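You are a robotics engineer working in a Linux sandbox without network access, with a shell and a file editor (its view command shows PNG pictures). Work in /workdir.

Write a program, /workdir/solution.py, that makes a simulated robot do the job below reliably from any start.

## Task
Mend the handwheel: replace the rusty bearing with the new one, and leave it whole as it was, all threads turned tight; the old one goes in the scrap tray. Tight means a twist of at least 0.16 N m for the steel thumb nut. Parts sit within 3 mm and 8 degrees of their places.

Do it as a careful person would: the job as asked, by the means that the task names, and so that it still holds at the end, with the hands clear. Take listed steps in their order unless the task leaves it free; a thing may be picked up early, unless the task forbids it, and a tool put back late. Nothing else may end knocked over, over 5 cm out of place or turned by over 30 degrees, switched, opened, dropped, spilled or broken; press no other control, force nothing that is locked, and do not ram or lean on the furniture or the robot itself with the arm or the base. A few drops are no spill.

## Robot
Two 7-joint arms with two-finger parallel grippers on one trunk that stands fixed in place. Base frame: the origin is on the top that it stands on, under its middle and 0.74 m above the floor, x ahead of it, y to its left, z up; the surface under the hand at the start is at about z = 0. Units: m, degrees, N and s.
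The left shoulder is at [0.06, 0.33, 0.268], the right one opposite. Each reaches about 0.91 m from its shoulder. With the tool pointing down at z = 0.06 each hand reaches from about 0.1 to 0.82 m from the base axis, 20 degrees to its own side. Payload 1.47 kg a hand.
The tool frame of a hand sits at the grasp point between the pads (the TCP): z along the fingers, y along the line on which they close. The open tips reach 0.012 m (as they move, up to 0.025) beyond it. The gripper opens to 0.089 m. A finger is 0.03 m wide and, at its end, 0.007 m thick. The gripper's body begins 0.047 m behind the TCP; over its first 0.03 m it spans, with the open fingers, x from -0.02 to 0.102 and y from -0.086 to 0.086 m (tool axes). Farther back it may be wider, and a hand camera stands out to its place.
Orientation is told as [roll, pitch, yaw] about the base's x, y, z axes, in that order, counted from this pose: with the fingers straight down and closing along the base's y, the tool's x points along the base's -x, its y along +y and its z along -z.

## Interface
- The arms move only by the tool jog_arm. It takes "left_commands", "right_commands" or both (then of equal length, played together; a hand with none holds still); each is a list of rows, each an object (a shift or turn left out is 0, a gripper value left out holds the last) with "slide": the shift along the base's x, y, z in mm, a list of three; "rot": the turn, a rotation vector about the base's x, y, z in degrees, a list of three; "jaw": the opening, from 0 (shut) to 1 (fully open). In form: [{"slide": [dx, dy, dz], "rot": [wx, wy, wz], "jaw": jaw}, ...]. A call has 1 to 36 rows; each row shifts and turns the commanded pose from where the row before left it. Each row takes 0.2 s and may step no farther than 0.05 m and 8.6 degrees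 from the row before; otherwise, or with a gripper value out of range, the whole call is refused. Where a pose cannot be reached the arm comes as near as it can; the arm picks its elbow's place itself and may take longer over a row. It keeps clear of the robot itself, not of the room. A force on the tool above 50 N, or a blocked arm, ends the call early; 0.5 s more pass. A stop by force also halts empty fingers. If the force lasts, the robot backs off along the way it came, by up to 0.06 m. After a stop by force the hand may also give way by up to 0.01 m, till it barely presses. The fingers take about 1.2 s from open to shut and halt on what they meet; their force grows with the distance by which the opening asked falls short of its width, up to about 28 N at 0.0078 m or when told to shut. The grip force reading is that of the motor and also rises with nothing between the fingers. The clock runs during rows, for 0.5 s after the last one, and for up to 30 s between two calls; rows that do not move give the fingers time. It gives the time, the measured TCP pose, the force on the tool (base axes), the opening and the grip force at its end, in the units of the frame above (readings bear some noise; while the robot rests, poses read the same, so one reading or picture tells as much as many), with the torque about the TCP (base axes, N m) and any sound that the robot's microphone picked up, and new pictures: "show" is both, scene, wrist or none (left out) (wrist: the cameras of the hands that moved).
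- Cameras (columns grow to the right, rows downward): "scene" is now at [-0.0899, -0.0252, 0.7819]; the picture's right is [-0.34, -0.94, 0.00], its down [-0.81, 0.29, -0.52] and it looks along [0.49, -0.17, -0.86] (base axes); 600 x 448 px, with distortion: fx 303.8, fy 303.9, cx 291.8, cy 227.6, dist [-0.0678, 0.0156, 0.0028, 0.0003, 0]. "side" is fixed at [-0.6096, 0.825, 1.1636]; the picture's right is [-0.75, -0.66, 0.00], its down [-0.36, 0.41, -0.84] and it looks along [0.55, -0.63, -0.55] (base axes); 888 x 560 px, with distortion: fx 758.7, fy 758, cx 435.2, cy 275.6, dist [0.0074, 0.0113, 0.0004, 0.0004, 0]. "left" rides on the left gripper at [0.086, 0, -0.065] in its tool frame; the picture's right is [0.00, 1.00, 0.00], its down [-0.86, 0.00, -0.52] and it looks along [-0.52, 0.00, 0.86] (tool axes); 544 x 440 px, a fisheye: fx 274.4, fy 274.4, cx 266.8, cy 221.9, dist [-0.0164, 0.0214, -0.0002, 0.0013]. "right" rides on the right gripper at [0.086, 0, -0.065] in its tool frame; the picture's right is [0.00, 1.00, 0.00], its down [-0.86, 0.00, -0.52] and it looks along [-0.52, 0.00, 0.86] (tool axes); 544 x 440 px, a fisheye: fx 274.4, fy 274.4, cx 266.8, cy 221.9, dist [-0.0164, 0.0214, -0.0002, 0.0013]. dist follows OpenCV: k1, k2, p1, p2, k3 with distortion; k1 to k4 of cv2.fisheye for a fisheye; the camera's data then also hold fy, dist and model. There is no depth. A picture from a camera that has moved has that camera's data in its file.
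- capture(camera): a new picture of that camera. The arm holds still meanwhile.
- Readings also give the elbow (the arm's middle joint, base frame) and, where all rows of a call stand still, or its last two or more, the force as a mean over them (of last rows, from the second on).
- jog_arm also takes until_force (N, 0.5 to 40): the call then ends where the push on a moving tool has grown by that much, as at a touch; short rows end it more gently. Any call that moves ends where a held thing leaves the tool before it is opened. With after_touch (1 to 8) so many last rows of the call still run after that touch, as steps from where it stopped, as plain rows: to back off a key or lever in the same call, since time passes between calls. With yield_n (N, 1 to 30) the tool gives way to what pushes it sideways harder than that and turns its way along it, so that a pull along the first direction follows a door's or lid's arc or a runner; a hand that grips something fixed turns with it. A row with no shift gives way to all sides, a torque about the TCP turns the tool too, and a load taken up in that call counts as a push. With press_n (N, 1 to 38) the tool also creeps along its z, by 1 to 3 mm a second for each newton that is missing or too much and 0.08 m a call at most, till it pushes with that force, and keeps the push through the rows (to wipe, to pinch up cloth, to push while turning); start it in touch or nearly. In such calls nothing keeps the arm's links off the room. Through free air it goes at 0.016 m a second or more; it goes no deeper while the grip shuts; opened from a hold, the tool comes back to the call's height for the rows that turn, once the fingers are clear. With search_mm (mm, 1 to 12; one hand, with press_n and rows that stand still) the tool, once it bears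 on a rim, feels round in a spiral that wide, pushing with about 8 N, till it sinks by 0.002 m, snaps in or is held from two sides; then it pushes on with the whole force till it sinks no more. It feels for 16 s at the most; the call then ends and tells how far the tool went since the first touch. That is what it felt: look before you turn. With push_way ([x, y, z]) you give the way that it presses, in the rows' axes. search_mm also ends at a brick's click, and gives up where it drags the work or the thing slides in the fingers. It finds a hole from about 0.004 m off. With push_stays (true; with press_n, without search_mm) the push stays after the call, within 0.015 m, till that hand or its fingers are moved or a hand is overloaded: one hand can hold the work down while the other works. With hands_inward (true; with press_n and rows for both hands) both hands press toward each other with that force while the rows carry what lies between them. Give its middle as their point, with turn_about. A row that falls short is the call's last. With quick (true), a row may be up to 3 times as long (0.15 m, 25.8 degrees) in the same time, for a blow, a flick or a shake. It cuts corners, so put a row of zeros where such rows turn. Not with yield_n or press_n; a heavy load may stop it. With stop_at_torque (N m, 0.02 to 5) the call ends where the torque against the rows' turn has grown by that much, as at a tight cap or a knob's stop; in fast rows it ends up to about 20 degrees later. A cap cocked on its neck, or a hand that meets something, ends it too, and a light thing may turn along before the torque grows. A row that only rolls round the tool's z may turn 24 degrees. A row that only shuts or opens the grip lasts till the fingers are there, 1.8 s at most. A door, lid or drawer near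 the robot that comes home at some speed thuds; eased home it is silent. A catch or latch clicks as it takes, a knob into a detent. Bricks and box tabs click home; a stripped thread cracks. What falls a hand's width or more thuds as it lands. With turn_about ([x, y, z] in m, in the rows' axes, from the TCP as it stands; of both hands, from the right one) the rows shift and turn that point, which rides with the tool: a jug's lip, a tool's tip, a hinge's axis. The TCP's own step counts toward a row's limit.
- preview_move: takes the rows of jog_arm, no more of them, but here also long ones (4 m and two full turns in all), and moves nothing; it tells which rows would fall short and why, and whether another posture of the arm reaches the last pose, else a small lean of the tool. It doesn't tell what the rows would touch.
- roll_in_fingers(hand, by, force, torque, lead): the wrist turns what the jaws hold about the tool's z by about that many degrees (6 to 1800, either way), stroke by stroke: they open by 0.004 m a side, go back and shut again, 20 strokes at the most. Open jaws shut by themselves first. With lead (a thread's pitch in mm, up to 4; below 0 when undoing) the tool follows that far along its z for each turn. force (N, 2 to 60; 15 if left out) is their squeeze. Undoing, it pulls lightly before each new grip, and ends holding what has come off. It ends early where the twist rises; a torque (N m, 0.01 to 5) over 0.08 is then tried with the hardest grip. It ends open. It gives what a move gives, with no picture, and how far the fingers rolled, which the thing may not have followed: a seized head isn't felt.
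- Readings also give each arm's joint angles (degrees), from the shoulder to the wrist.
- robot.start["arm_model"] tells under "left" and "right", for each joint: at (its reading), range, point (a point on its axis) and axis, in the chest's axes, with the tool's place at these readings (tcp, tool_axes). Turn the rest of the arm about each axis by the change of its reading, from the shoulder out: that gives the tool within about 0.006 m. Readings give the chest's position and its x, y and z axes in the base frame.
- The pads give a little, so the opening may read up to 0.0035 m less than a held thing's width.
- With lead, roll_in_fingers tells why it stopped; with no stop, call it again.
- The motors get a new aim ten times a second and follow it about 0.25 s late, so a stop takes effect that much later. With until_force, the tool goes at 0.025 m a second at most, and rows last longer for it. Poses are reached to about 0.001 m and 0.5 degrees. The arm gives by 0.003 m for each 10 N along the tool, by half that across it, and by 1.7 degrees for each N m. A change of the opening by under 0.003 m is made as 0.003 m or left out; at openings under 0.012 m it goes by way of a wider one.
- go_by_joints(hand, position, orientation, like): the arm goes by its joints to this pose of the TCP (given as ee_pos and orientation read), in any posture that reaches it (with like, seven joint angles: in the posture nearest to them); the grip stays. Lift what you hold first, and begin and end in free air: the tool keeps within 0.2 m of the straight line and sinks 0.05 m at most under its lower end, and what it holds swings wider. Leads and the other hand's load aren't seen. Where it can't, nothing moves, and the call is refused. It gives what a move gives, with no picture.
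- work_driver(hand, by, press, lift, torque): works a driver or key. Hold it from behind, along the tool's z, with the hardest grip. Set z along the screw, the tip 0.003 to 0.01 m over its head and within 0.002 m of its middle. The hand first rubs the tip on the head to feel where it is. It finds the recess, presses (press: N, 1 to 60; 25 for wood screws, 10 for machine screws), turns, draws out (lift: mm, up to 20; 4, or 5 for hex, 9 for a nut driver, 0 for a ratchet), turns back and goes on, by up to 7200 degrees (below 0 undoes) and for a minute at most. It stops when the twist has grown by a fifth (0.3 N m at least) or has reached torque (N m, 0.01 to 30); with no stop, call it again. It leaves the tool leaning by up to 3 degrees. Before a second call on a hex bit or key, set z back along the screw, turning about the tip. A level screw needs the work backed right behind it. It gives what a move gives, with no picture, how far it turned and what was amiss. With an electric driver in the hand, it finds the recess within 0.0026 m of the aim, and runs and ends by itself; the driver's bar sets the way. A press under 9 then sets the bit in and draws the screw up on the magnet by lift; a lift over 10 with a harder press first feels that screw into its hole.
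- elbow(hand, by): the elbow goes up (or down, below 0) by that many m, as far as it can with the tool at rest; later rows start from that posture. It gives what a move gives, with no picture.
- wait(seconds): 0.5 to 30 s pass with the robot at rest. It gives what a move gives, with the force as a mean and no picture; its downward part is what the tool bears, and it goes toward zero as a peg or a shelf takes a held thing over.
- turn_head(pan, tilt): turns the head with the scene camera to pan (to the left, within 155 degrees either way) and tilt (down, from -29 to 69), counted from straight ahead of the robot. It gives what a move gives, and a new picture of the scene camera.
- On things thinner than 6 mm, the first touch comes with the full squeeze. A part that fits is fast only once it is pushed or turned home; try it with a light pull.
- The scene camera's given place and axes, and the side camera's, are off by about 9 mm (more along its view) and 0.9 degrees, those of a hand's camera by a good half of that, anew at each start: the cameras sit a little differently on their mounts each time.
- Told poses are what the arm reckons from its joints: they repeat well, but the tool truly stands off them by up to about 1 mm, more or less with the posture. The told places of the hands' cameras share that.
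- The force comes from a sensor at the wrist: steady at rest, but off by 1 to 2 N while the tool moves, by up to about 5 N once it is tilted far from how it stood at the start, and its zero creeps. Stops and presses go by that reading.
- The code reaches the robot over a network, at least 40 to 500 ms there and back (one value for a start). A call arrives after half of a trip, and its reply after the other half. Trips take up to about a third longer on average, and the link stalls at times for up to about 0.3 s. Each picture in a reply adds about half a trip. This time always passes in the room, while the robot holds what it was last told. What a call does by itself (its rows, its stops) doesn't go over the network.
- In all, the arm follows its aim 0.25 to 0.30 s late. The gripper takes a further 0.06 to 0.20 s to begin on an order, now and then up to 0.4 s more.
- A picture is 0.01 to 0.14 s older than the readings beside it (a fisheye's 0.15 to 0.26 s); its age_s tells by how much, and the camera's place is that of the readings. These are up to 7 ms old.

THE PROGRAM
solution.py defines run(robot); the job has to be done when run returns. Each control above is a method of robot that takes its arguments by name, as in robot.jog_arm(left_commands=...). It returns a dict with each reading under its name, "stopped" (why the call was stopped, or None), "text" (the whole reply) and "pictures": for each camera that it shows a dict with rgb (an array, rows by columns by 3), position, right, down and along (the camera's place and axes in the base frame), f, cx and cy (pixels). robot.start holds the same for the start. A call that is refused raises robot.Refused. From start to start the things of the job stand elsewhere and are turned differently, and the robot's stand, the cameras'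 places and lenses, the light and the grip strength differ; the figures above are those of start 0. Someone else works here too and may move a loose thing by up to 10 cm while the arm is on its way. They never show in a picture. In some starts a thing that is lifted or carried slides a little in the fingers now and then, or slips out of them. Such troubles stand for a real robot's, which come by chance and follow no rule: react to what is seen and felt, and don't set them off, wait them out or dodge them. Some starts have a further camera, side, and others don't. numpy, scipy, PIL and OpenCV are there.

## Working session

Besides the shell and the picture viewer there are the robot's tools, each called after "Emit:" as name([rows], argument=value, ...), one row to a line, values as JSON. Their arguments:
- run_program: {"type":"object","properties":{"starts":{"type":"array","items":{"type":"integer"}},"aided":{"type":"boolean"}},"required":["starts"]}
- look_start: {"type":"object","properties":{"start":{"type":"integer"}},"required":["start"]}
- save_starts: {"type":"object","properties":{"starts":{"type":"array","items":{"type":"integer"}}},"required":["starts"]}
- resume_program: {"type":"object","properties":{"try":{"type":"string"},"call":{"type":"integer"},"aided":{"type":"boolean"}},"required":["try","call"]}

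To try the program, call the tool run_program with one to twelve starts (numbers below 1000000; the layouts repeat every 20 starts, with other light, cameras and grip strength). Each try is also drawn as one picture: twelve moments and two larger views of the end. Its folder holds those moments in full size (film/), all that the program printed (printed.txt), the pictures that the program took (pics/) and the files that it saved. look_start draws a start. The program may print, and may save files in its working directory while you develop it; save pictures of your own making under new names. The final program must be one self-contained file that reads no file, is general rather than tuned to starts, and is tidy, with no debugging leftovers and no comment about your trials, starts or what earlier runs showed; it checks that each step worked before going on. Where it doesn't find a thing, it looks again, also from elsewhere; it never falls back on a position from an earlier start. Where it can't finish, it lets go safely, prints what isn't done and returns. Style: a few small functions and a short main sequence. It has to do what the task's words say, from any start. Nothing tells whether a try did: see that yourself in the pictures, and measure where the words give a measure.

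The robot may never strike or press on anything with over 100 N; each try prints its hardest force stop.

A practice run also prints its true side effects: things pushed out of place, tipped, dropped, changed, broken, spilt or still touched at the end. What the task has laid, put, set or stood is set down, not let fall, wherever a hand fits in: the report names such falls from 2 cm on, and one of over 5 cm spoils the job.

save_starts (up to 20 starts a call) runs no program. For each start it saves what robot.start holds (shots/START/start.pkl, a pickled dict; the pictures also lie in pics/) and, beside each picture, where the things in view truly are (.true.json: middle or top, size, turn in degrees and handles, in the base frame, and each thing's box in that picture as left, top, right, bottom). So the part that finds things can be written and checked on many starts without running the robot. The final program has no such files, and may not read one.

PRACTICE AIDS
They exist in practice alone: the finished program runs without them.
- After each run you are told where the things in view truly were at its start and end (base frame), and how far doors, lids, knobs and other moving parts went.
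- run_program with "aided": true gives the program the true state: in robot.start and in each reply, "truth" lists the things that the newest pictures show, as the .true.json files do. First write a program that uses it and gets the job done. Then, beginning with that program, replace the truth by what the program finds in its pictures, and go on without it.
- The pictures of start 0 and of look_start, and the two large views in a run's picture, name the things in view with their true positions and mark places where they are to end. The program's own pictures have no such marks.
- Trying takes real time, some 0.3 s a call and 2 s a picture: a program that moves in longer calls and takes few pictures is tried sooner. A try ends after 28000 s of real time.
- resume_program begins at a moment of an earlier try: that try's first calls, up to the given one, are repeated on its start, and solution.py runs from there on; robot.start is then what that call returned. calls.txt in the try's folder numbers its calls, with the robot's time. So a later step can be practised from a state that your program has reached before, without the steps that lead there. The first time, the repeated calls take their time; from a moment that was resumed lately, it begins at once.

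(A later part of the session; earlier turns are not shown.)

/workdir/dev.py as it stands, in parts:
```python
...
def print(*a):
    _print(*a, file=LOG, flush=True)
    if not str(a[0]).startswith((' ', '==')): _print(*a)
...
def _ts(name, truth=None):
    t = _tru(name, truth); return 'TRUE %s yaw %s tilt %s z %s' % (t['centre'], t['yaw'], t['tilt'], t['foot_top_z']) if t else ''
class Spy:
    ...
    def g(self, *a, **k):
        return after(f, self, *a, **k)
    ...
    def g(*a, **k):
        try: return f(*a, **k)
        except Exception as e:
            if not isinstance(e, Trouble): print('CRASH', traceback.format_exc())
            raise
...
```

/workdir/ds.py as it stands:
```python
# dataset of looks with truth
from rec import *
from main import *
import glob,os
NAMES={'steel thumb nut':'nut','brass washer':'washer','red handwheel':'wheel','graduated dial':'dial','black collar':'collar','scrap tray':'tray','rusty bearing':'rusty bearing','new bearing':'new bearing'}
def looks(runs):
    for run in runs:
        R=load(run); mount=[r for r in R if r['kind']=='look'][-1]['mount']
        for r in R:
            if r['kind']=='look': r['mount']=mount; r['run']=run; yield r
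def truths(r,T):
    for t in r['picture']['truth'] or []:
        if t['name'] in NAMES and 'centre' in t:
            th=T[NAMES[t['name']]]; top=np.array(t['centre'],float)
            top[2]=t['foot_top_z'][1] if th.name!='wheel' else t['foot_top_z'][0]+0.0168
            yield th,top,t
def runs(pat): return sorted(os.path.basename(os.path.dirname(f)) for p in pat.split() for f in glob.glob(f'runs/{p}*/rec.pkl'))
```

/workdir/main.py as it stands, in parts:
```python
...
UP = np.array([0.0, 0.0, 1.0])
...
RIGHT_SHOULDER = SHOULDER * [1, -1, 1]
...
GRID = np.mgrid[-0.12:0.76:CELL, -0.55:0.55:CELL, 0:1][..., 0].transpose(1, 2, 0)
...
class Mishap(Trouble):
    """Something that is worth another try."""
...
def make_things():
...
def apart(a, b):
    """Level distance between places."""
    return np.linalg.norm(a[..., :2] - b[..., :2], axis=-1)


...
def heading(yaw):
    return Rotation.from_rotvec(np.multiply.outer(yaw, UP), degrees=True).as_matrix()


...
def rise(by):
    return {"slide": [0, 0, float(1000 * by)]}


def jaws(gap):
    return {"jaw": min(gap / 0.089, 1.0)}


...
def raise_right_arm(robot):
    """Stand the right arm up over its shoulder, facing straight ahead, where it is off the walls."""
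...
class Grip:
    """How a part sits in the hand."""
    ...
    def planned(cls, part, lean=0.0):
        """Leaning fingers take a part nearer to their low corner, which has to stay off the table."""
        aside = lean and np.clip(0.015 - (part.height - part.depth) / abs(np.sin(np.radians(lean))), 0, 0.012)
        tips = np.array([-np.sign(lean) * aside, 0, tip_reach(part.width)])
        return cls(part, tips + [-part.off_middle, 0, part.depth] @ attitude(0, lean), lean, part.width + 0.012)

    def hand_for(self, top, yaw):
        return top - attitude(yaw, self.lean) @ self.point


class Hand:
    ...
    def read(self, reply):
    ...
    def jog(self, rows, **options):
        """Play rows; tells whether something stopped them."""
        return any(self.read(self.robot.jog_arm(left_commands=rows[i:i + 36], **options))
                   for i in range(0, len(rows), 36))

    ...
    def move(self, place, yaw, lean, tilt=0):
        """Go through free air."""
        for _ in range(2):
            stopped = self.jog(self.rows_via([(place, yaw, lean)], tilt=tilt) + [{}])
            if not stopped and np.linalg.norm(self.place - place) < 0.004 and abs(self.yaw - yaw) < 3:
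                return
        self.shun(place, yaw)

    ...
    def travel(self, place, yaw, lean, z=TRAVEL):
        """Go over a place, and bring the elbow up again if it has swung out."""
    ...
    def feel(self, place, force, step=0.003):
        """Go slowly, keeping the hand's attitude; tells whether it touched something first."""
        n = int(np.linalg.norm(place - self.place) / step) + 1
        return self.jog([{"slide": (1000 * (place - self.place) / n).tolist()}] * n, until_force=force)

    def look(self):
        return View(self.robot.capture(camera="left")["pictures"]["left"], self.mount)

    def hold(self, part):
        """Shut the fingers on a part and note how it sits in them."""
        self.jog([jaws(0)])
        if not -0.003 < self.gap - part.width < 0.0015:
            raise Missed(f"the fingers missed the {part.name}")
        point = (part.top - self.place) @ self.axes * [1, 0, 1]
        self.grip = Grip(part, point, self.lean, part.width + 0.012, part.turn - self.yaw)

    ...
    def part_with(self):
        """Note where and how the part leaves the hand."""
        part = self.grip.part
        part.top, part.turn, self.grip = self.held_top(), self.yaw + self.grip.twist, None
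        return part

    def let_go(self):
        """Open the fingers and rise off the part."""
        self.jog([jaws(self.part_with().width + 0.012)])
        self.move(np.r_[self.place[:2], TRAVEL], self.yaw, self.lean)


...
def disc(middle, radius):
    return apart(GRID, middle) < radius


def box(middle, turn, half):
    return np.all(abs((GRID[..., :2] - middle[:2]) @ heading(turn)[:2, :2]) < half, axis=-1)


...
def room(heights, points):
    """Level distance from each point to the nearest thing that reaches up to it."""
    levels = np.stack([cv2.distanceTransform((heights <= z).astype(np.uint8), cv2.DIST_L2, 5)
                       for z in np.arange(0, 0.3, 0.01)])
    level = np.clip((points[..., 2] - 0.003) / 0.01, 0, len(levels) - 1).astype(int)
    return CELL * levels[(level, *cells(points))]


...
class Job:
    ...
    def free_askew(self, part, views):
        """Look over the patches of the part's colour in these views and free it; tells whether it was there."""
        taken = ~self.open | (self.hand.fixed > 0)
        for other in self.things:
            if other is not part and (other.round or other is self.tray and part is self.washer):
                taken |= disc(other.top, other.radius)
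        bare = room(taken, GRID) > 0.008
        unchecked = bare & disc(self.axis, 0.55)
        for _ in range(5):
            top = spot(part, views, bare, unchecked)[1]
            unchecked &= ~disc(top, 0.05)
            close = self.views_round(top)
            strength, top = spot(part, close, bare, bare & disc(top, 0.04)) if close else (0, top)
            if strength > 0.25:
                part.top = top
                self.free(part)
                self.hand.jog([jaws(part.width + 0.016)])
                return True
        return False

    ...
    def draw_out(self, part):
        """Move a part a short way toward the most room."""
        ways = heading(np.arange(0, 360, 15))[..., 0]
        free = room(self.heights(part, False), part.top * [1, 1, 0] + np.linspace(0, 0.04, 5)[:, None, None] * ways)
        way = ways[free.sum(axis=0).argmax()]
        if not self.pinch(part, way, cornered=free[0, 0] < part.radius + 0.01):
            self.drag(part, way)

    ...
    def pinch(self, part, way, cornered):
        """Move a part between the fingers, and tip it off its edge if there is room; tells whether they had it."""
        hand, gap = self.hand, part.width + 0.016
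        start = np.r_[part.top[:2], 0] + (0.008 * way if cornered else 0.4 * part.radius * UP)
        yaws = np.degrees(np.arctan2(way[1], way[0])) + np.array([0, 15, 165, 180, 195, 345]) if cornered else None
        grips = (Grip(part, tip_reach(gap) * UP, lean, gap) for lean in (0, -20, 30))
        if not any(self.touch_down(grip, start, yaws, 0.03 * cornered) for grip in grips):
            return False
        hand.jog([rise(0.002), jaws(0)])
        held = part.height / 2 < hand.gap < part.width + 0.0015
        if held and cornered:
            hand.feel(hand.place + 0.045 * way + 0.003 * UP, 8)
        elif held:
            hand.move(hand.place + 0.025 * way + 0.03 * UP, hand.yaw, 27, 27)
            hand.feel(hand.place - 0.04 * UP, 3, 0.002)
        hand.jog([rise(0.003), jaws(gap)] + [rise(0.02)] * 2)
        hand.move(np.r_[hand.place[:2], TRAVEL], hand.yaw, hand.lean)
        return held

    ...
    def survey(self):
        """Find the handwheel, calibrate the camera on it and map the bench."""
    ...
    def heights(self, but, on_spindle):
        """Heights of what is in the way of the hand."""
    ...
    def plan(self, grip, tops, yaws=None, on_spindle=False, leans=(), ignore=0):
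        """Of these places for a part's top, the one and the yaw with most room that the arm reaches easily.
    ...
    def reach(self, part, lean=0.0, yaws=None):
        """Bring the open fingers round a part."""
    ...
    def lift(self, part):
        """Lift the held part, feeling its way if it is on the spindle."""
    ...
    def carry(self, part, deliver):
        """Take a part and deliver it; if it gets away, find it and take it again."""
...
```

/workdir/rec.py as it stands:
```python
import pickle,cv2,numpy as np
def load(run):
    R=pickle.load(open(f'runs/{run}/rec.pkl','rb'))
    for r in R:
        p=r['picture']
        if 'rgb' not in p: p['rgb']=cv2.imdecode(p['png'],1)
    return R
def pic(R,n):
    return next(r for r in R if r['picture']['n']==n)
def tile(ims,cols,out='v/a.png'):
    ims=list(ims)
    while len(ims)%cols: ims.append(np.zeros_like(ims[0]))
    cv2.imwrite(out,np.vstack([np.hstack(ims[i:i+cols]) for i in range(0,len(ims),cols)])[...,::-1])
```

Emit:
run_program(starts=[35,62,41,43,47,66], aided=true)

```text
start 35: the program ran to its end; ended at 1091 s after 741 calls; force stops 0; side effects: none; picture: runs/037_start35/film.png
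truly, at the start (base frame, m): new bearing middle [0.339, 0.042, 0.007], turned 160.0 degrees; graduated dial middle [0.232, 0.12, 0.086], turned -90.0 degrees; red handwheel middle [0.232, 0.12, 0.13], turned -90.0 degrees; brass washer middle [0.232, 0.12, 0.125], turned -90.0 degrees; steel thumb nut middle [0.232, 0.12, 0.136], turned -90.0 degrees; rusty bearing middle [0.232, 0.12, 0.057], turned -90.0 degrees; scrap tray top [0.22, -0.091, 0.004], turned -24.0 degrees; handwheel leaflet middle [0.538, 0.019, 0.133], turned -79.0 degrees; scrap tray middle [0.22, -0.091, 0.012], turned 156.0 degrees
truly, at the end (base frame, m): new bearing middle [0.299, 0.268, 0.007], turned -30.0 degrees; black collar middle [0.279, -0.01, 0.006], turned -171.0 degrees; graduated dial middle [0.141, 0.011, 0.01], turned -56.0 degrees; red handwheel middle [0.36, -0.17, 0.034], turned 15.0 degrees; brass washer middle [0.339, 0.049, 0.003], turned 2.0 degrees; steel thumb nut middle [0.4, 0.349, 0.009], turned -103.0 degrees; rusty bearing middle [0.232, 0.12, 0.057], turned -90.0 degrees; scrap tray top [0.214, -0.101, 0.004], turned -30.0 degrees; short spacer middle [0.282, 0.495, 0.012], turned -90.0 degrees; brass gear middle [0.192, 0.51, 0.012], turned -90.0 degrees; handwheel leaflet middle [0.538, 0.019, 0.133], turned -79.0 degrees; steel gear middle [0.277, 0.585, 0.012], turned -90.0 degrees; black gear middle [0.187, 0.595, 0.021], turned -90.0 degrees; cream gear middle [0.387, 0.6, 0.009], turned -90.0 degrees; scrap tray middle [0.214, -0.101, 0.012], turned 150.0 degrees
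Trying again: the collar slipped out of the fingers.
PUT washer edge TRUE [0.361, 0.139, 0.015] yaw -21.0 tilt 90 z [-0.005, 0.035]
Trying again: TEST.
FETCHED TRUE [0.378, -0.05, 0.003] yaw -28.0 tilt 180 z [0.0, 0.005]
PUT new bearing plate TRUE [0.246, 0.197, 0.012] yaw -21.0 tilt 15 z [-0.002, 0.025]
Trying again: TEST.
Trying again: the hand finds no room round the new bearing.
FETCHED TRUE [0.298, 0.265, 0.007] yaw -29.0 tilt 0 z [0.0, 0.014]
PUT washer plate TRUE [0.261, 0.187, 0.003] yaw 153.0 tilt 180 z [0.0, 0.005]
Trying again: TEST.
Trying again: the hand finds no room round the washer.
FETCHED 
PUT washer plate TRUE [0.17, 0.152, 0.003] yaw -113.0 tilt 180 z [0.0, 0.005]
Trying again: TEST.
Trying again: the hand finds no room round the washer.
FETCHED TRUE [0.339, 0.049, 0.003] yaw 2.0 tilt 180 z [0.0, 0.005]
PUT new bearing tray TRUE [0.271, -0.041, 0.013] yaw -56.0 tilt 20 z [-0.003, 0.03]
Trying again: TEST.
Trying again: the hand did not get to [ 0.266 -0.054  0.028].
Trying again: the hand finds no room round the new bearing.
FETCHED TRUE [0.299, 0.268, 0.007] yaw -30.0 tilt 0 z [0.0, 0.014]

start 62: the program ran to its end; ended at 531 s after 314 calls; force stops 0; side effects: none; picture: runs/037_start62/film.png
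truly, at the start (base frame, m): new bearing middle [0.364, -0.016, 0.007], turned 108.0 degrees; graduated dial middle [0.282, 0.07, 0.086], turned -90.0 degrees; red handwheel middle [0.282, 0.07, 0.13], turned -90.0 degrees; brass washer middle [0.282, 0.07, 0.125], turned -90.0 degrees; steel thumb nut middle [0.282, 0.07, 0.136], turned -90.0 degrees; rusty bearing middle [0.282, 0.07, 0.057], turned -90.0 degrees; scrap tray top [0.452, -0.12, 0.004], turned 90.0 degrees; handwheel leaflet middle [0.548, 0.182, 0.133], turned -89.0 degrees; scrap tray middle [0.452, -0.12, 0.012], turned -90.0 degrees; short spacer middle [0.332, 0.445, 0.012], turned -90.0 degrees; brass gear middle [0.242, 0.46, 0.012], turned -90.0 degrees
truly, at the end (base frame, m): new bearing middle [0.364, -0.016, 0.007], turned 108.0 degrees; black collar middle [0.309, 0.008, 0.015], turned -128.0 degrees; graduated dial middle [0.16, 0.03, 0.01], turned -73.0 degrees; red handwheel middle [0.32, 0.27, 0.034], turned -178.0 degrees; brass washer middle [0.18, -0.07, 0.003], turned 127.0 degrees; steel thumb nut middle [0.28, -0.11, 0.009], turned -169.0 degrees; rusty bearing middle [0.282, 0.07, 0.057], turned -90.0 degrees; scrap tray top [0.452, -0.12, 0.004], turned 90.0 degrees; handwheel leaflet middle [0.548, 0.182, 0.133], turned -89.0 degrees; short spacer middle [0.332, 0.445, 0.012], turned -90.0 degrees; scrap tray middle [0.452, -0.12, 0.012], turned -90.0 degrees; brass gear middle [0.242, 0.46, 0.012], turned -90.0 degrees
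Trying again: the dial slipped out of the fingers.
PUT collar plate TRUE [0.309, 0.008, 0.015] yaw -128.0 tilt 62 z [-0.006, 0.037]
Trying again: TEST.
FAILED the collar is nowhere to be seen TRUE [0.309, 0.008, 0.015] yaw -128.0 tilt 62 z [-0.006, 0.037]

start 41: the program ran to its end; ended at 612 s after 461 calls; force stops 0; side effects: none; picture: runs/037_start41/film.png
truly, at the start (base frame, m): new bearing middle [0.222, -0.288, 0.007], turned -160.0 degrees; graduated dial middle [0.232, -0.08, 0.086], turned -90.0 degrees; red handwheel middle [0.232, -0.08, 0.13], turned -90.0 degrees; brass washer middle [0.232, -0.08, 0.125], turned -90.0 degrees; steel thumb nut middle [0.232, -0.08, 0.136], turned -90.0 degrees; rusty bearing middle [0.232, -0.08, 0.057], turned -90.0 degrees; scrap tray top [0.402, -0.27, 0.004], turned 90.0 degrees; handwheel leaflet middle [0.583, -0.143, 0.133], turned -93.0 degrees; scrap tray middle [0.402, -0.27, 0.012], turned -90.0 degrees
truly, at the end (base frame, m): new bearing middle [0.171, -0.187, 0.007], turned 133.0 degrees; graduated dial middle [0.232, -0.08, 0.086], turned -90.0 degrees; red handwheel middle [0.4, -0.012, 0.034], turned -11.0 degrees; brass washer middle [0.38, -0.13, 0.003], turned -136.0 degrees; steel thumb nut middle [0.28, 0.069, 0.009], turned -174.0 degrees; scrap tray top [0.402, -0.27, 0.004], turned 90.0 degrees; scrap tray middle [0.402, -0.27, 0.012], turned -90.0 degrees; handwheel leaflet middle [0.583, -0.143, 0.133], turned -93.0 degrees
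PUT nut plate TRUE [0.255, -0.144, 0.016] yaw -144.0 tilt 72 z [-0.008, 0.04]
Trying again: TEST.
FETCHED TRUE [0.281, 0.07, 0.009] yaw 174.0 tilt 0 z [0.0, 0.017]
setup failed edge new bearing the new bearing slipped out of the fingers
PUT nut tray TRUE [0.389, -0.197, 0.009] yaw 131.0 tilt 0 z [0.0, 0.017]
Trying again: TEST.
Trying again: the hand finds no room round the nut.
FETCHED TRUE [0.28, 0.069, 0.009] yaw -174.0 tilt 0 z [0.0, 0.017]
PUT new bearing plate TRUE [0.203, -0.151, 0.01] yaw 130.0 tilt 10 z [-0.002, 0.022]
Trying again: TEST.
Trying again: the hand finds no room round the new bearing.
Trying again: the hand did not get to [ 0.167 -0.19   0.21 ].
FAILED the new bearing is nowhere to be seen TRUE [0.203, -0.151, 0.01] yaw 130.0 tilt 10 z [-0.002, 0.022]

start 43: the program ran to its end; ended at 931 s after 553 calls; force stops 0; side effects: none; picture: runs/037_start43/film.png
truly, at the start (base frame, m): new bearing middle [0.267, 0.02, 0.007], turned -111.0 degrees; graduated dial middle [0.232, 0.12, 0.086], turned -90.0 degrees; red handwheel middle [0.232, 0.12, 0.13], turned -90.0 degrees; brass washer middle [0.232, 0.12, 0.125], turned -90.0 degrees; steel thumb nut middle [0.232, 0.12, 0.136], turned -90.0 degrees; rusty bearing middle [0.232, 0.12, 0.057], turned -90.0 degrees; scrap tray top [0.171, -0.125, 0.004], turned -2.0 degrees; handwheel leaflet middle [0.473, 0.061, 0.133], turned -95.0 degrees; scrap tray middle [0.171, -0.125, 0.012], turned 178.0 degrees
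truly, at the end (base frame, m): new bearing middle [0.301, 0.01, 0.007], turned -137.0 degrees; black collar middle [0.3, -0.17, 0.006], turned -159.0 degrees; graduated dial middle [0.127, 0.028, 0.01], turned -49.0 degrees; red handwheel middle [0.361, 0.41, 0.034], turned 119.0 degrees; brass washer middle [0.28, -0.071, 0.003], turned 26.0 degrees; steel thumb nut middle [0.221, -0.01, 0.009], turned -162.0 degrees; rusty bearing middle [0.232, 0.12, 0.057], turned -90.0 degrees; scrap tray top [0.171, -0.125, 0.004], turned -2.0 degrees; handwheel leaflet middle [0.474, 0.063, 0.133], turned -95.0 degrees; scrap tray middle [0.171, -0.125, 0.012], turned 178.0 degrees
Trying again: the nut slipped out of the fingers.
PUT new bearing plate TRUE [0.26, 0.05, 0.015] yaw -53.0 tilt 24 z [-0.004, 0.033]
Trying again: TEST.
Trying again: the hand finds no room round the new bearing.
FETCHED TRUE [0.3, 0.01, 0.007] yaw -53.0 tilt 0 z [0.0, 0.014]
Trying again: the hand did not get to [ 0.338 -0.127  0.026].
PUT collar tray TRUE [0.189, -0.059, 0.006] yaw -82.0 tilt 0 z [0.0, 0.012]
Trying again: TEST.
Trying again: the hand finds no room round the collar.
FETCHED TRUE [0.3, -0.17, 0.006] yaw -159.0 tilt 0 z [0.0, 0.012]
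PUT nut plate TRUE [0.172, 0.113, 0.012] yaw 83.0 tilt 32 z [-0.006, 0.029]
Trying again: TEST.
Trying again: the hand finds no room round the nut.
FETCHED TRUE [0.221, -0.01, 0.009] yaw -162.0 tilt 0 z [0.0, 0.017]
PUT washer plate TRUE [0.189, 0.205, 0.003] yaw 57.0 tilt 180 z [0.0, 0.005]
Trying again: TEST.
FETCHED TRUE [0.28, -0.071, 0.003] yaw 26.0 tilt 180 z [0.0, 0.005]
PUT new bearing plate TRUE [0.218, 0.049, 0.015] yaw -11.0 tilt 24 z [-0.002, 0.031]
Trying again: TEST.
Trying again: the hand finds no room round the new bearing.
FETCHED TRUE [0.301, 0.01, 0.007] yaw -137.0 tilt 0 z [0.0, 0.014]

start 47: the program ran to its end; ended at 596 s after 378 calls; force stops 0; side effects: none; picture: runs/037_start47/film.png
truly, at the start (base frame, m): new bearing middle [0.218, -0.161, 0.007], turned -73.0 degrees; graduated dial middle [0.232, 0.12, 0.086], turned -90.0 degrees; red handwheel middle [0.232, 0.12, 0.13], turned -90.0 degrees; brass washer middle [0.232, 0.12, 0.125], turned -90.0 degrees; steel thumb nut middle [0.232, 0.12, 0.136], turned -90.0 degrees; rusty bearing middle [0.232, 0.12, 0.057], turned -90.0 degrees; scrap tray top [0.402, -0.07, 0.004], turned 90.0 degrees; handwheel leaflet middle [0.524, 0.23, 0.133], turned -102.0 degrees; scrap tray middle [0.402, -0.07, 0.012], turned -90.0 degrees
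truly, at the end (base frame, m): new bearing middle [0.12, -0.09, 0.007], turned 7.0 degrees; black collar middle [0.28, 0.011, 0.006], turned -95.0 degrees; graduated dial middle [0.141, 0.011, 0.01], turned -41.0 degrees; red handwheel middle [0.319, 0.291, 0.034], turned -173.0 degrees; brass washer middle [0.456, -0.109, 0.015], turned -93.0 degrees; steel thumb nut middle [0.201, -0.049, 0.009], turned -174.0 degrees; rusty bearing middle [0.232, 0.12, 0.057], turned -90.0 degrees; scrap tray top [0.402, -0.07, 0.004], turned 90.0 degrees; handwheel leaflet middle [0.524, 0.23, 0.133], turned -102.0 degrees; short spacer middle [0.282, 0.495, 0.012], turned -90.0 degrees; brass gear middle [0.192, 0.51, 0.012], turned -90.0 degrees; steel gear middle [0.277, 0.585, 0.012], turned -90.0 degrees; cream gear middle [0.387, 0.6, 0.009], turned -90.0 degrees; black gear middle [0.187, 0.595, 0.021], turned -90.0 degrees
PUT new bearing plate TRUE [0.266, 0.057, 0.016] yaw 43.0 tilt 31 z [-0.005, 0.038]
Trying again: TEST.
Trying again: the hand finds no room round the new bearing.
Trying again: the new bearing slipped out of the fingers.
FETCHED TRUE [0.12, -0.09, 0.007] yaw 7.0 tilt 0 z [0.0, 0.014]
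PUT washer tray TRUE [0.456, -0.109, 0.015] yaw -93.0 tilt 90 z [-0.005, 0.035]
Trying again: TEST.
FAILED the washer is nowhere to be seen TRUE [0.456, -0.109, 0.015] yaw -93.0 tilt 90 z [-0.005, 0.035]

start 66: the program ran to its end; ended at 1121 s after 704 calls; force stops 0; side effects: none; picture: runs/037_start66/film.png
truly, at the start (base frame, m): new bearing middle [0.238, -0.01, 0.007], turned -114.0 degrees; graduated dial middle [0.282, 0.07, 0.086], turned -90.0 degrees; red handwheel middle [0.282, 0.07, 0.13], turned -90.0 degrees; brass washer middle [0.282, 0.07, 0.125], turned -90.0 degrees; steel thumb nut middle [0.282, 0.07, 0.136], turned -90.0 degrees; rusty bearing middle [0.282, 0.07, 0.057], turned -90.0 degrees; scrap tray top [0.452, -0.12, 0.004], turned 90.0 degrees; scrap tray middle [0.452, -0.12, 0.012], turned -90.0 degrees; handwheel leaflet middle [0.623, 0.062, 0.133], turned -88.0 degrees; short spacer middle [0.332, 0.445, 0.012], turned -90.0 degrees
truly, at the end (base frame, m): new bearing middle [0.238, -0.01, 0.007], turned -114.0 degrees; black collar middle [0.42, 0.149, 0.006], turned -128.0 degrees; graduated dial middle [0.4, 0.01, 0.01], turned -84.0 degrees; red handwheel middle [0.421, 0.35, 0.034], turned -27.0 degrees; brass washer middle [0.38, 0.23, 0.003], turned 21.0 degrees; steel thumb nut middle [0.237, -0.219, 0.015], turned -84.0 degrees; rusty bearing middle [0.282, 0.07, 0.057], turned -90.0 degrees; scrap tray top [0.452, -0.12, 0.004], turned 90.0 degrees; scrap tray middle [0.452, -0.12, 0.012], turned -90.0 degrees
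PUT nut edge TRUE [0.279, -0.121, 0.016] yaw 119.0 tilt 90 z [-0.004, 0.036]
Trying again: TEST.
FAILED the nut is nowhere to be seen TRUE [0.243, -0.234, 0.015] yaw -86.0 tilt 90 z [-0.007, 0.038]
```

```bash
cd /workdir && cat > last.sh <<'EOF'
#!/bin/bash
tac runs/$1/log.txt | sed '/^PUT/q' | tac | sed 's/ stops so far: [0-9]*, the hardest at [0-9]* N//; s/ J\[[^]]*\]//; s/ z \[[^]]*\]//g; s/stopped in row \([0-9]*\) (left hand): /S\1 /; s/left hand out of reach.*//; s/; the commanded.*//; s/ M\[[^]]*\]//; s/until_force/uf/' | awk '!/LOCATE/ || ($0 ~ /m0\.(6[5-9]|[7-9])|m1\./)' | grep -v "elb0\|^== \(reach\|recover\)" | awk '!/^  #/ || /jaw0.000|TOUCH|thud|S[0-9]|press_n/' | cut -c1-150 | head -${2:-40}
EOF
chmod +x last.sh; ./last.sh 037_start66 36; echo; ./last.sh 037_start41 26; echo;  ./last.sh 037_start62 14; grep -B6 "did not get to \[ 0.167" runs/037_start41/log.txt | cut -c1-330
```

```text
PUT nut edge TRUE [0.279, -0.121, 0.016] yaw 119.0 tilt 90
Trying again: TEST.
== search nut
 SPOT nut 0.59 [ 0.2775 -0.12    0.021 ] TRUE [0.279, -0.121, 0.016] yaw 119.0 tilt 90
 SPOT nut 0.5 [ 0.28  -0.12   0.029] TRUE [0.279, -0.121, 0.016] yaw 119.0 tilt 90
== free nut
== pinch nut 
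 PLAN nut [ 0.28   -0.12    0.0114] yaw 116 swing 0 0.9s
  #274 479s jog2  jaw0.000 p[0.2793, -0.1203, 0.033] o[0.1, 0.1, 116.0] F[-0.1, -0.1, 0.4] g0.0172 
  #276 486s jog21 uf=3 p[0.2732, -0.1445, 0.0323] o[27.0, 26.9, 116.0] F[0.9, -0.5, 0.4] g0.0172 S18 TOUCH
 LOCATE nut #296 [ 0.2625 -0.155   0.0175] -> [ 0.2632 -0.153   0.0175] 38.5 m0.65 TRUE [0.26, -0.157, 0.016] yaw 103.0 tilt 90
 PLAN nut [ 0.2632 -0.153   0.0175] yaw 113 swing 0 0.4s
== search nut
 SPOT nut 0.58 [ 0.26  -0.155  0.021] TRUE [0.26, -0.157, 0.016] yaw 103.0 tilt 90
 SPOT nut 0.49 [ 0.26  -0.155  0.021] TRUE [0.26, -0.157, 0.016] yaw 103.0 tilt 90
== free nut
== pinch nut 
 PLAN nut [ 0.26   -0.155   0.0114] yaw 112 swing 0 1.0s
  #372 620s jog2  jaw0.000 p[0.2599, -0.1551, 0.0325] o[0.0, -0.1, 112.5] F[-0.1, 0.2, 1.0] g0.0172 
  #374 626s jog21 uf=3 p[0.2534, -0.1792, 0.0324] o[27.2, 26.9, 112.5] F[0.0, 0.0, 0.4] g0.0172 S18 TOUCH
 LOCATE nut #392 [ 0.245  -0.1925  0.0175] -> [ 0.2468 -0.1945  0.0175] 38.5 m0.65 TRUE [0.243, -0.192, 0.015] yaw 101.0 tilt 90
 LOCATE nut #395 [ 0.2425 -0.195   0.0175] -> [ 0.2447 -0.1935  0.0175] 38.5 m0.65 TRUE [0.243, -0.192, 0.015] yaw 101.0 tilt 90
 PLAN nut [ 0.2447 -0.1935  0.0175] yaw 109 swing 0 0.7s
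== search nut
 LOCATE nut #419 [ 0.2425 -0.1925  0.0175] -> [ 0.2446 -0.1933  0.0175] 38.5 m0.65 TRUE [0.243, -0.192, 0.015] yaw 101.0 tilt 90
 SPOT nut 0.57 [ 0.2425 -0.19    0.021 ] TRUE [0.243, -0.192, 0.015] yaw 101.0 tilt 90
 SPOT nut 0.5 [ 0.2425 -0.19    0.021 ] TRUE [0.243, -0.192, 0.015] yaw 101.0 tilt 90
== free nut
== pinch nut 
 PLAN nut [ 0.2425 -0.19    0.0114] yaw 109 swing 0 0.9s
  #471 762s jog2  jaw0.000 p[0.243, -0.1894, 0.0327] o[0.1, -0.1, 109.1] F[0.1, 0.3, 0.2] g0.0172 
  #473 768s jog21 uf=3 p[0.2555, -0.2116, 0.0323] o[27.1, 27.2, 109.2] F[0.5, 0.0, 0.3] g0.0172 S18 TOUCH
 SPOT nut 0.57 [ 0.2425 -0.22    0.021 ] TRUE [0.243, -0.223, 0.015] yaw 98.0 tilt 90
 SPOT nut 0.5 [ 0.2425 -0.2225  0.021 ] TRUE [0.243, -0.223, 0.015] yaw 98.0 tilt 90
== free nut
== pinch nut 

PUT new bearing plate TRUE [0.203, -0.151, 0.01] yaw 130.0 tilt 10
Trying again: TEST.
== search new bearing
 LOCATE new bearing #392 [ 0.2025 -0.1525  0.014 ] -> [ 0.2042 -0.1531  0.014 ] -57.0 m0.87 TRUE [0.203, -0.151, 0.01] yaw 130.0 tilt 10
Trying again: the hand finds no room round the new bearing.
== free new bearing
== pinch new bearing 
 PLAN new bearing [ 0.1986 -0.1588  0.005 ] yaw 60 swing -46 0.4s
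  #404 598s jog2  jaw0.000 p[0.1991, -0.1588, 0.0243] o[0.1, 0.2, 60.3] F[0.0, 1.0, 2.6] g0.0422 
Trying again: the hand did not get to [ 0.167 -0.19   0.21 ].
== search new bearing
FAILED the new bearing is nowhere to be seen TRUE [0.203, -0.151, 0.01] yaw 130.0 tilt 10

PUT collar plate TRUE [0.309, 0.008, 0.015] yaw -128.0 tilt 62
Trying again: TEST.
== search collar
 SPOT collar 0.4 [0.3125 0.01   0.021 ]  TRUE [0.309, 0.008, 0.015] yaw -128.0 tilt 62
 SPOT collar 0.18 [0.315 0.01  0.029] TRUE [0.309, 0.008, 0.015] yaw -128.0 tilt 62
 SPOT collar 0.37 [-0.0075  0.055   0.021 ]  TRUE [0.309, 0.008, 0.015] yaw -128.0 tilt 62
 SPOT collar 0.23 [-0.0225  0.0575  0.029 ] TRUE [0.309, 0.008, 0.015] yaw -128.0 tilt 62
 SPOT collar 0.22 [ 0.0075 -0.055   0.037 ]  TRUE [0.309, 0.008, 0.015] yaw -128.0 tilt 62
 SPOT collar 0.0 [-0.0275 -0.0725  0.005 ] TRUE [0.309, 0.008, 0.015] yaw -128.0 tilt 62
 SPOT collar 0.15 [0.25  0.01  0.021]  TRUE [0.309, 0.008, 0.015] yaw -128.0 tilt 62
 SPOT collar 0.0 [0.235  0.0175 0.013 ] TRUE [0.309, 0.008, 0.015] yaw -128.0 tilt 62
 SPOT collar 0.14 [0.2575 0.1325 0.013 ]  TRUE [0.309, 0.008, 0.015] yaw -128.0 tilt 62
 SPOT collar -0.0 [0.225  0.1125 0.005 ] TRUE [0.309, 0.008, 0.015] yaw -128.0 tilt 62
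FAILED the collar is nowhere to be seen TRUE [0.309, 0.008, 0.015] yaw -128.0 tilt 62
  #403 595s jog30 until_force=3 p[0.1987, -0.1585, 0.0218] o[0.2, 0.2, 60.2] F[-0.3, 0.2, 0.6] M[-0.03, -0.04, 0.0] g0.0581 J[90, 27, -16, 120, 13, 35, -55] 
  #404 598s jog2  jaw0.000 p[0.1991, -0.1588, 0.0243] o[0.1, 0.2, 60.3] F[0.0, 1.0, 2.6] M[-0.02, -0.02, 0.0] g0.0422 J[90, 27, -16, 120, 12, 35, -54] 
  #405 601s jog16 until_force=8 p[0.1666, -0.1907, 0.0263] o[0.1, 0.2, 60.3] F[-0.1, 0.3, -1.2] M[-0.05, 0.0, 0.0] g0.0422 J[92, 30, -14, 114, 12, 38, -50] 
  #406 603s jog4  jaw0.058 p[0.1671, -0.1899, 0.0693] o[0.0, 0.0, 60.3] F[0.2, 0.0, -0.2] M[0.0, 0.02, 0.0] g0.0584 J[95, 25, -17, 113, 10, 43, -48] 
  #407 604s jog6  p[0.1661, -0.1911, 0.1344] o[-0.1, 0.0, 60.3] F[0.0, 0.1, 0.3] M[-0.02, 0.0, 0.0] g0.0584 J[95, 18, -18, 110, 7, 52, -46] left hand out of reach, approached as far as the arm can: row 3 (row 3: the arm would meet the other arm; short by 0.02 m and 0.0 degrees)
  #408 605s jog4  p[0.1661, -0.191, 0.134] o[0.0, -0.1, 60.3] F[-0.1, 0.0, 0.1] M[-0.02, -0.02, 0.0] g0.0584 J[95, 18, -18, 110, 7, 52, -46] left hand out of reach, approached as far as the arm can: row 1 (row 1: the arm would meet the other arm; short by 0.025 m and 0.0 degrees)
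Trying again: the hand did not get to [ 0.167 -0.19   0.21 ].
```

```bash
cd /workdir && cat > t37.py <<'EOF'
from ds import *
np.set_printoptions(precision=3,suppress=True)
T={t.name:t for t in make_things()}
rows=[]
for run in runs('02 03'):
    R=load(run)
    for r in R:
        if r['kind']=='spot' and len(r['ns'])<=3:
            tr=[top for q in R if q['kind']=='look' and q['picture']['n'] in r['ns'] for th,top,t in truths(q,T) if th.name==r['name']]
            d=apart(tr[0],r['result'][1]) if tr else 9
            rows.append((d<0.03,round(float(r['result'][0]),2),r['name'],r['result'][1],run))
rows.sort(key=lambda r:(r[0],r[1]))
F=[r for r in rows if not r[0]]; P=[r for r in rows if r[0]]
print(len(F),len(P))
for r in F[-10:]+P[:12]: print(*r)
EOF
python3 t37.py
```

```text
37 45
False 0.12 new bearing [0.392 0.547 0.037] 020_start33
False 0.23 collar [-0.022  0.057  0.029] 037_start62
False 0.26 new bearing [0.333 0.34  0.021] 020_start33
False 0.26 new bearing [0.333 0.34  0.037] 020_start33
False 0.26 new bearing [0.333 0.34  0.037] 020_start33
False 0.26 new bearing [0.333 0.34  0.037] 020_start33
False 0.47 nut [0.247 0.218 0.029] 036_start49
False 0.47 nut [0.25  0.215 0.029] 036_start49
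False 0.47 nut [0.245 0.218 0.029] 036_start49
False 0.47 nut [0.25  0.213 0.029] 036_start49
True 0.02 washer [ 0.177 -0.028  0.021] 036_start35
True 0.04 washer [ 0.417 -0.04   0.013] 035_start49
True 0.04 washer [0.325 0.015 0.029] 035_start62
True 0.12 nut [0.355 0.357 0.021] 036_start43
True 0.18 collar [0.315 0.01  0.029] 037_start62
True 0.29 nut [ 0.253 -0.148  0.021] 037_start41
True 0.3 new bearing [ 0.45  -0.05   0.029] 036_start47
True 0.3 new bearing [0.245 0.218 0.037] 036_start49
True 0.31 new bearing [ 0.2   -0.153  0.037] 036_start62
True 0.32 new bearing [0.242 0.25  0.037] 036_start49
True 0.34 new bearing [ 0.2   -0.155  0.029] 036_start62
True 0.36 washer [ 0.198 -0.08   0.013] 036_start62
```

```bash
cd /workdir && cat > p38.py <<'EOF'
s=open('main.py').read()
def rep(a,b):
    global s
    assert s.count(a)==1,(s.count(a),a)
    s=s.replace(a,b)
rep('''        free = room(self.heights(part, False), part.top * [1, 1, 0] + np.linspace(0, 0.04, 5)[:, None, None] * ways)
''','''        rays = part.top * [1, 1, 0] + np.linspace(0, 0.04, 5)[:, None, None] * ways
        free = room(self.heights(part, False) + disc(RIGHT_SHOULDER, 0.19), rays)
''')
rep('''            hand.move(hand.place + 0.025 * way + 0.03 * UP, hand.yaw, 27, 27)
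            hand.feel(hand.place - 0.04 * UP, 3, 0.002)
        hand.jog([rise(0.003), jaws(gap)] + [rise(0.02)] * 2)
''','''            by_faces = hand.gap < part.height + 0.003
            hand.move(hand.place + 0.025 * way + 0.03 * UP, hand.yaw, *((0, 40) if by_faces else (40, 0)))
            hand.feel(hand.place - 0.04 * UP, 3, 0.002)
        hand.jog([rise(0.003), jaws(hand.gap + 0.014)] + [rise(0.01)] * 4)
''')
rep("taken = ~self.open | (self.hand.fixed > 0)","taken = ~self.open | (self.hand.fixed > 0) | box([0, 0], 0, [0.07, 0.08])")
rep("if strength > 0.25:","if strength > 0.16:")
open('main.py','w').write(s)
EOF
python3 p38.py && python3 -c "import main" && cat > test_wheel.py <<'EOF'


# ======== test: let the wheel fall askew and fetch it again; tip parts off their edges
def _run(robot):
    job = Job(robot); raise_right_arm(robot); job.survey(); hand, wheel = job.hand, job.wheel
    for part in job.nut, job.washer: job.carry(part, job.park)
    rng = np.random.default_rng(int(abs(robot.start['pictures']['left']['position'][0]) * 1e5) + int(abs(job.new.top[1]) * 1e5))
    def fetch(part):
        state = [0]
        def pick(p, f=job.pick):
            if not state[0]: state[0] = 1; raise Mishap('TEST')
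            return f(p)
        job.pick = pick; job.carry(part, job.park); del job.pick
        hand.look(); print('FETCHED', _ts(part.name))
    for how in 'stud', 'stud', 'tray':
        job.carry(wheel, lambda part: None)
        base, r, z = {'stud': (job.axis, rng.uniform(0.008, 0.04), 0.16), 'tray': (job.tray.top, 0.085, 0.05)}[how]
        for _ in range(30):
            p = np.r_[base[:2], z] + heading(rng.uniform(0, 360))[:, 0] * r
            if room(hand.fixed, p * [1, 1, 0]) < 0.08 and how == 'tray': continue
            try: top, yaw = job.plan(hand.grip, p, on_spindle=how == 'stud'); break
            except NoRoom: pass
        try:
            hand.travel(hand.grip.hand_for(top, yaw), yaw, 0); hand.feel(hand.grip.hand_for(top, yaw), 3, 0.005)
            hand.jog([jaws(hand.part_with().width + 0.03)]); hand.jog([rise(0.02)] * 6)
        except Mishap: pass
        hand.look(); print('PUT wheel', how, _ts('wheel'))
        try: fetch(wheel)
        except Trouble as t: print('FAILED', t, _ts('wheel')); return
    part = (job.nut, job.new)[rng.integers(2)]
    job.carry(part, job.park); g = Grip.planned(part, -45); yaw = job.plan(g, part.top)[1]
    hand.jog([jaws(part.width + 0.02)]); hand.travel(g.hand_for(part.top, yaw), yaw, -45); hand.move(g.hand_for(part.top + 0.03 * UP, yaw), yaw, -45)
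    hand.feel(g.hand_for(part.top, yaw), 4); hand.hold(part); job.lift(part)
    top, yaw = job.plan(Grip.planned(part, 45), GRID[::8, ::8][(disc(job.axis, 0.25) & (GRID[..., 0] > 0.2) & ~disc(job.tray.top, 0.1))[::8, ::8]] + 0.02 * UP)
    hand.travel(top, yaw, 45); hand.move(np.r_[top[:2], 0.08], yaw, 45); hand.feel(np.r_[top[:2], 0.01], 2, 0.002)
    hand.let_go(); hand.look(); print('PUT', part.name, 'edge', _ts(part.name)); fetch(part)
EOF
cat main.py dev.py test_wheel.py > solution.py
```

```text
(no output)
```

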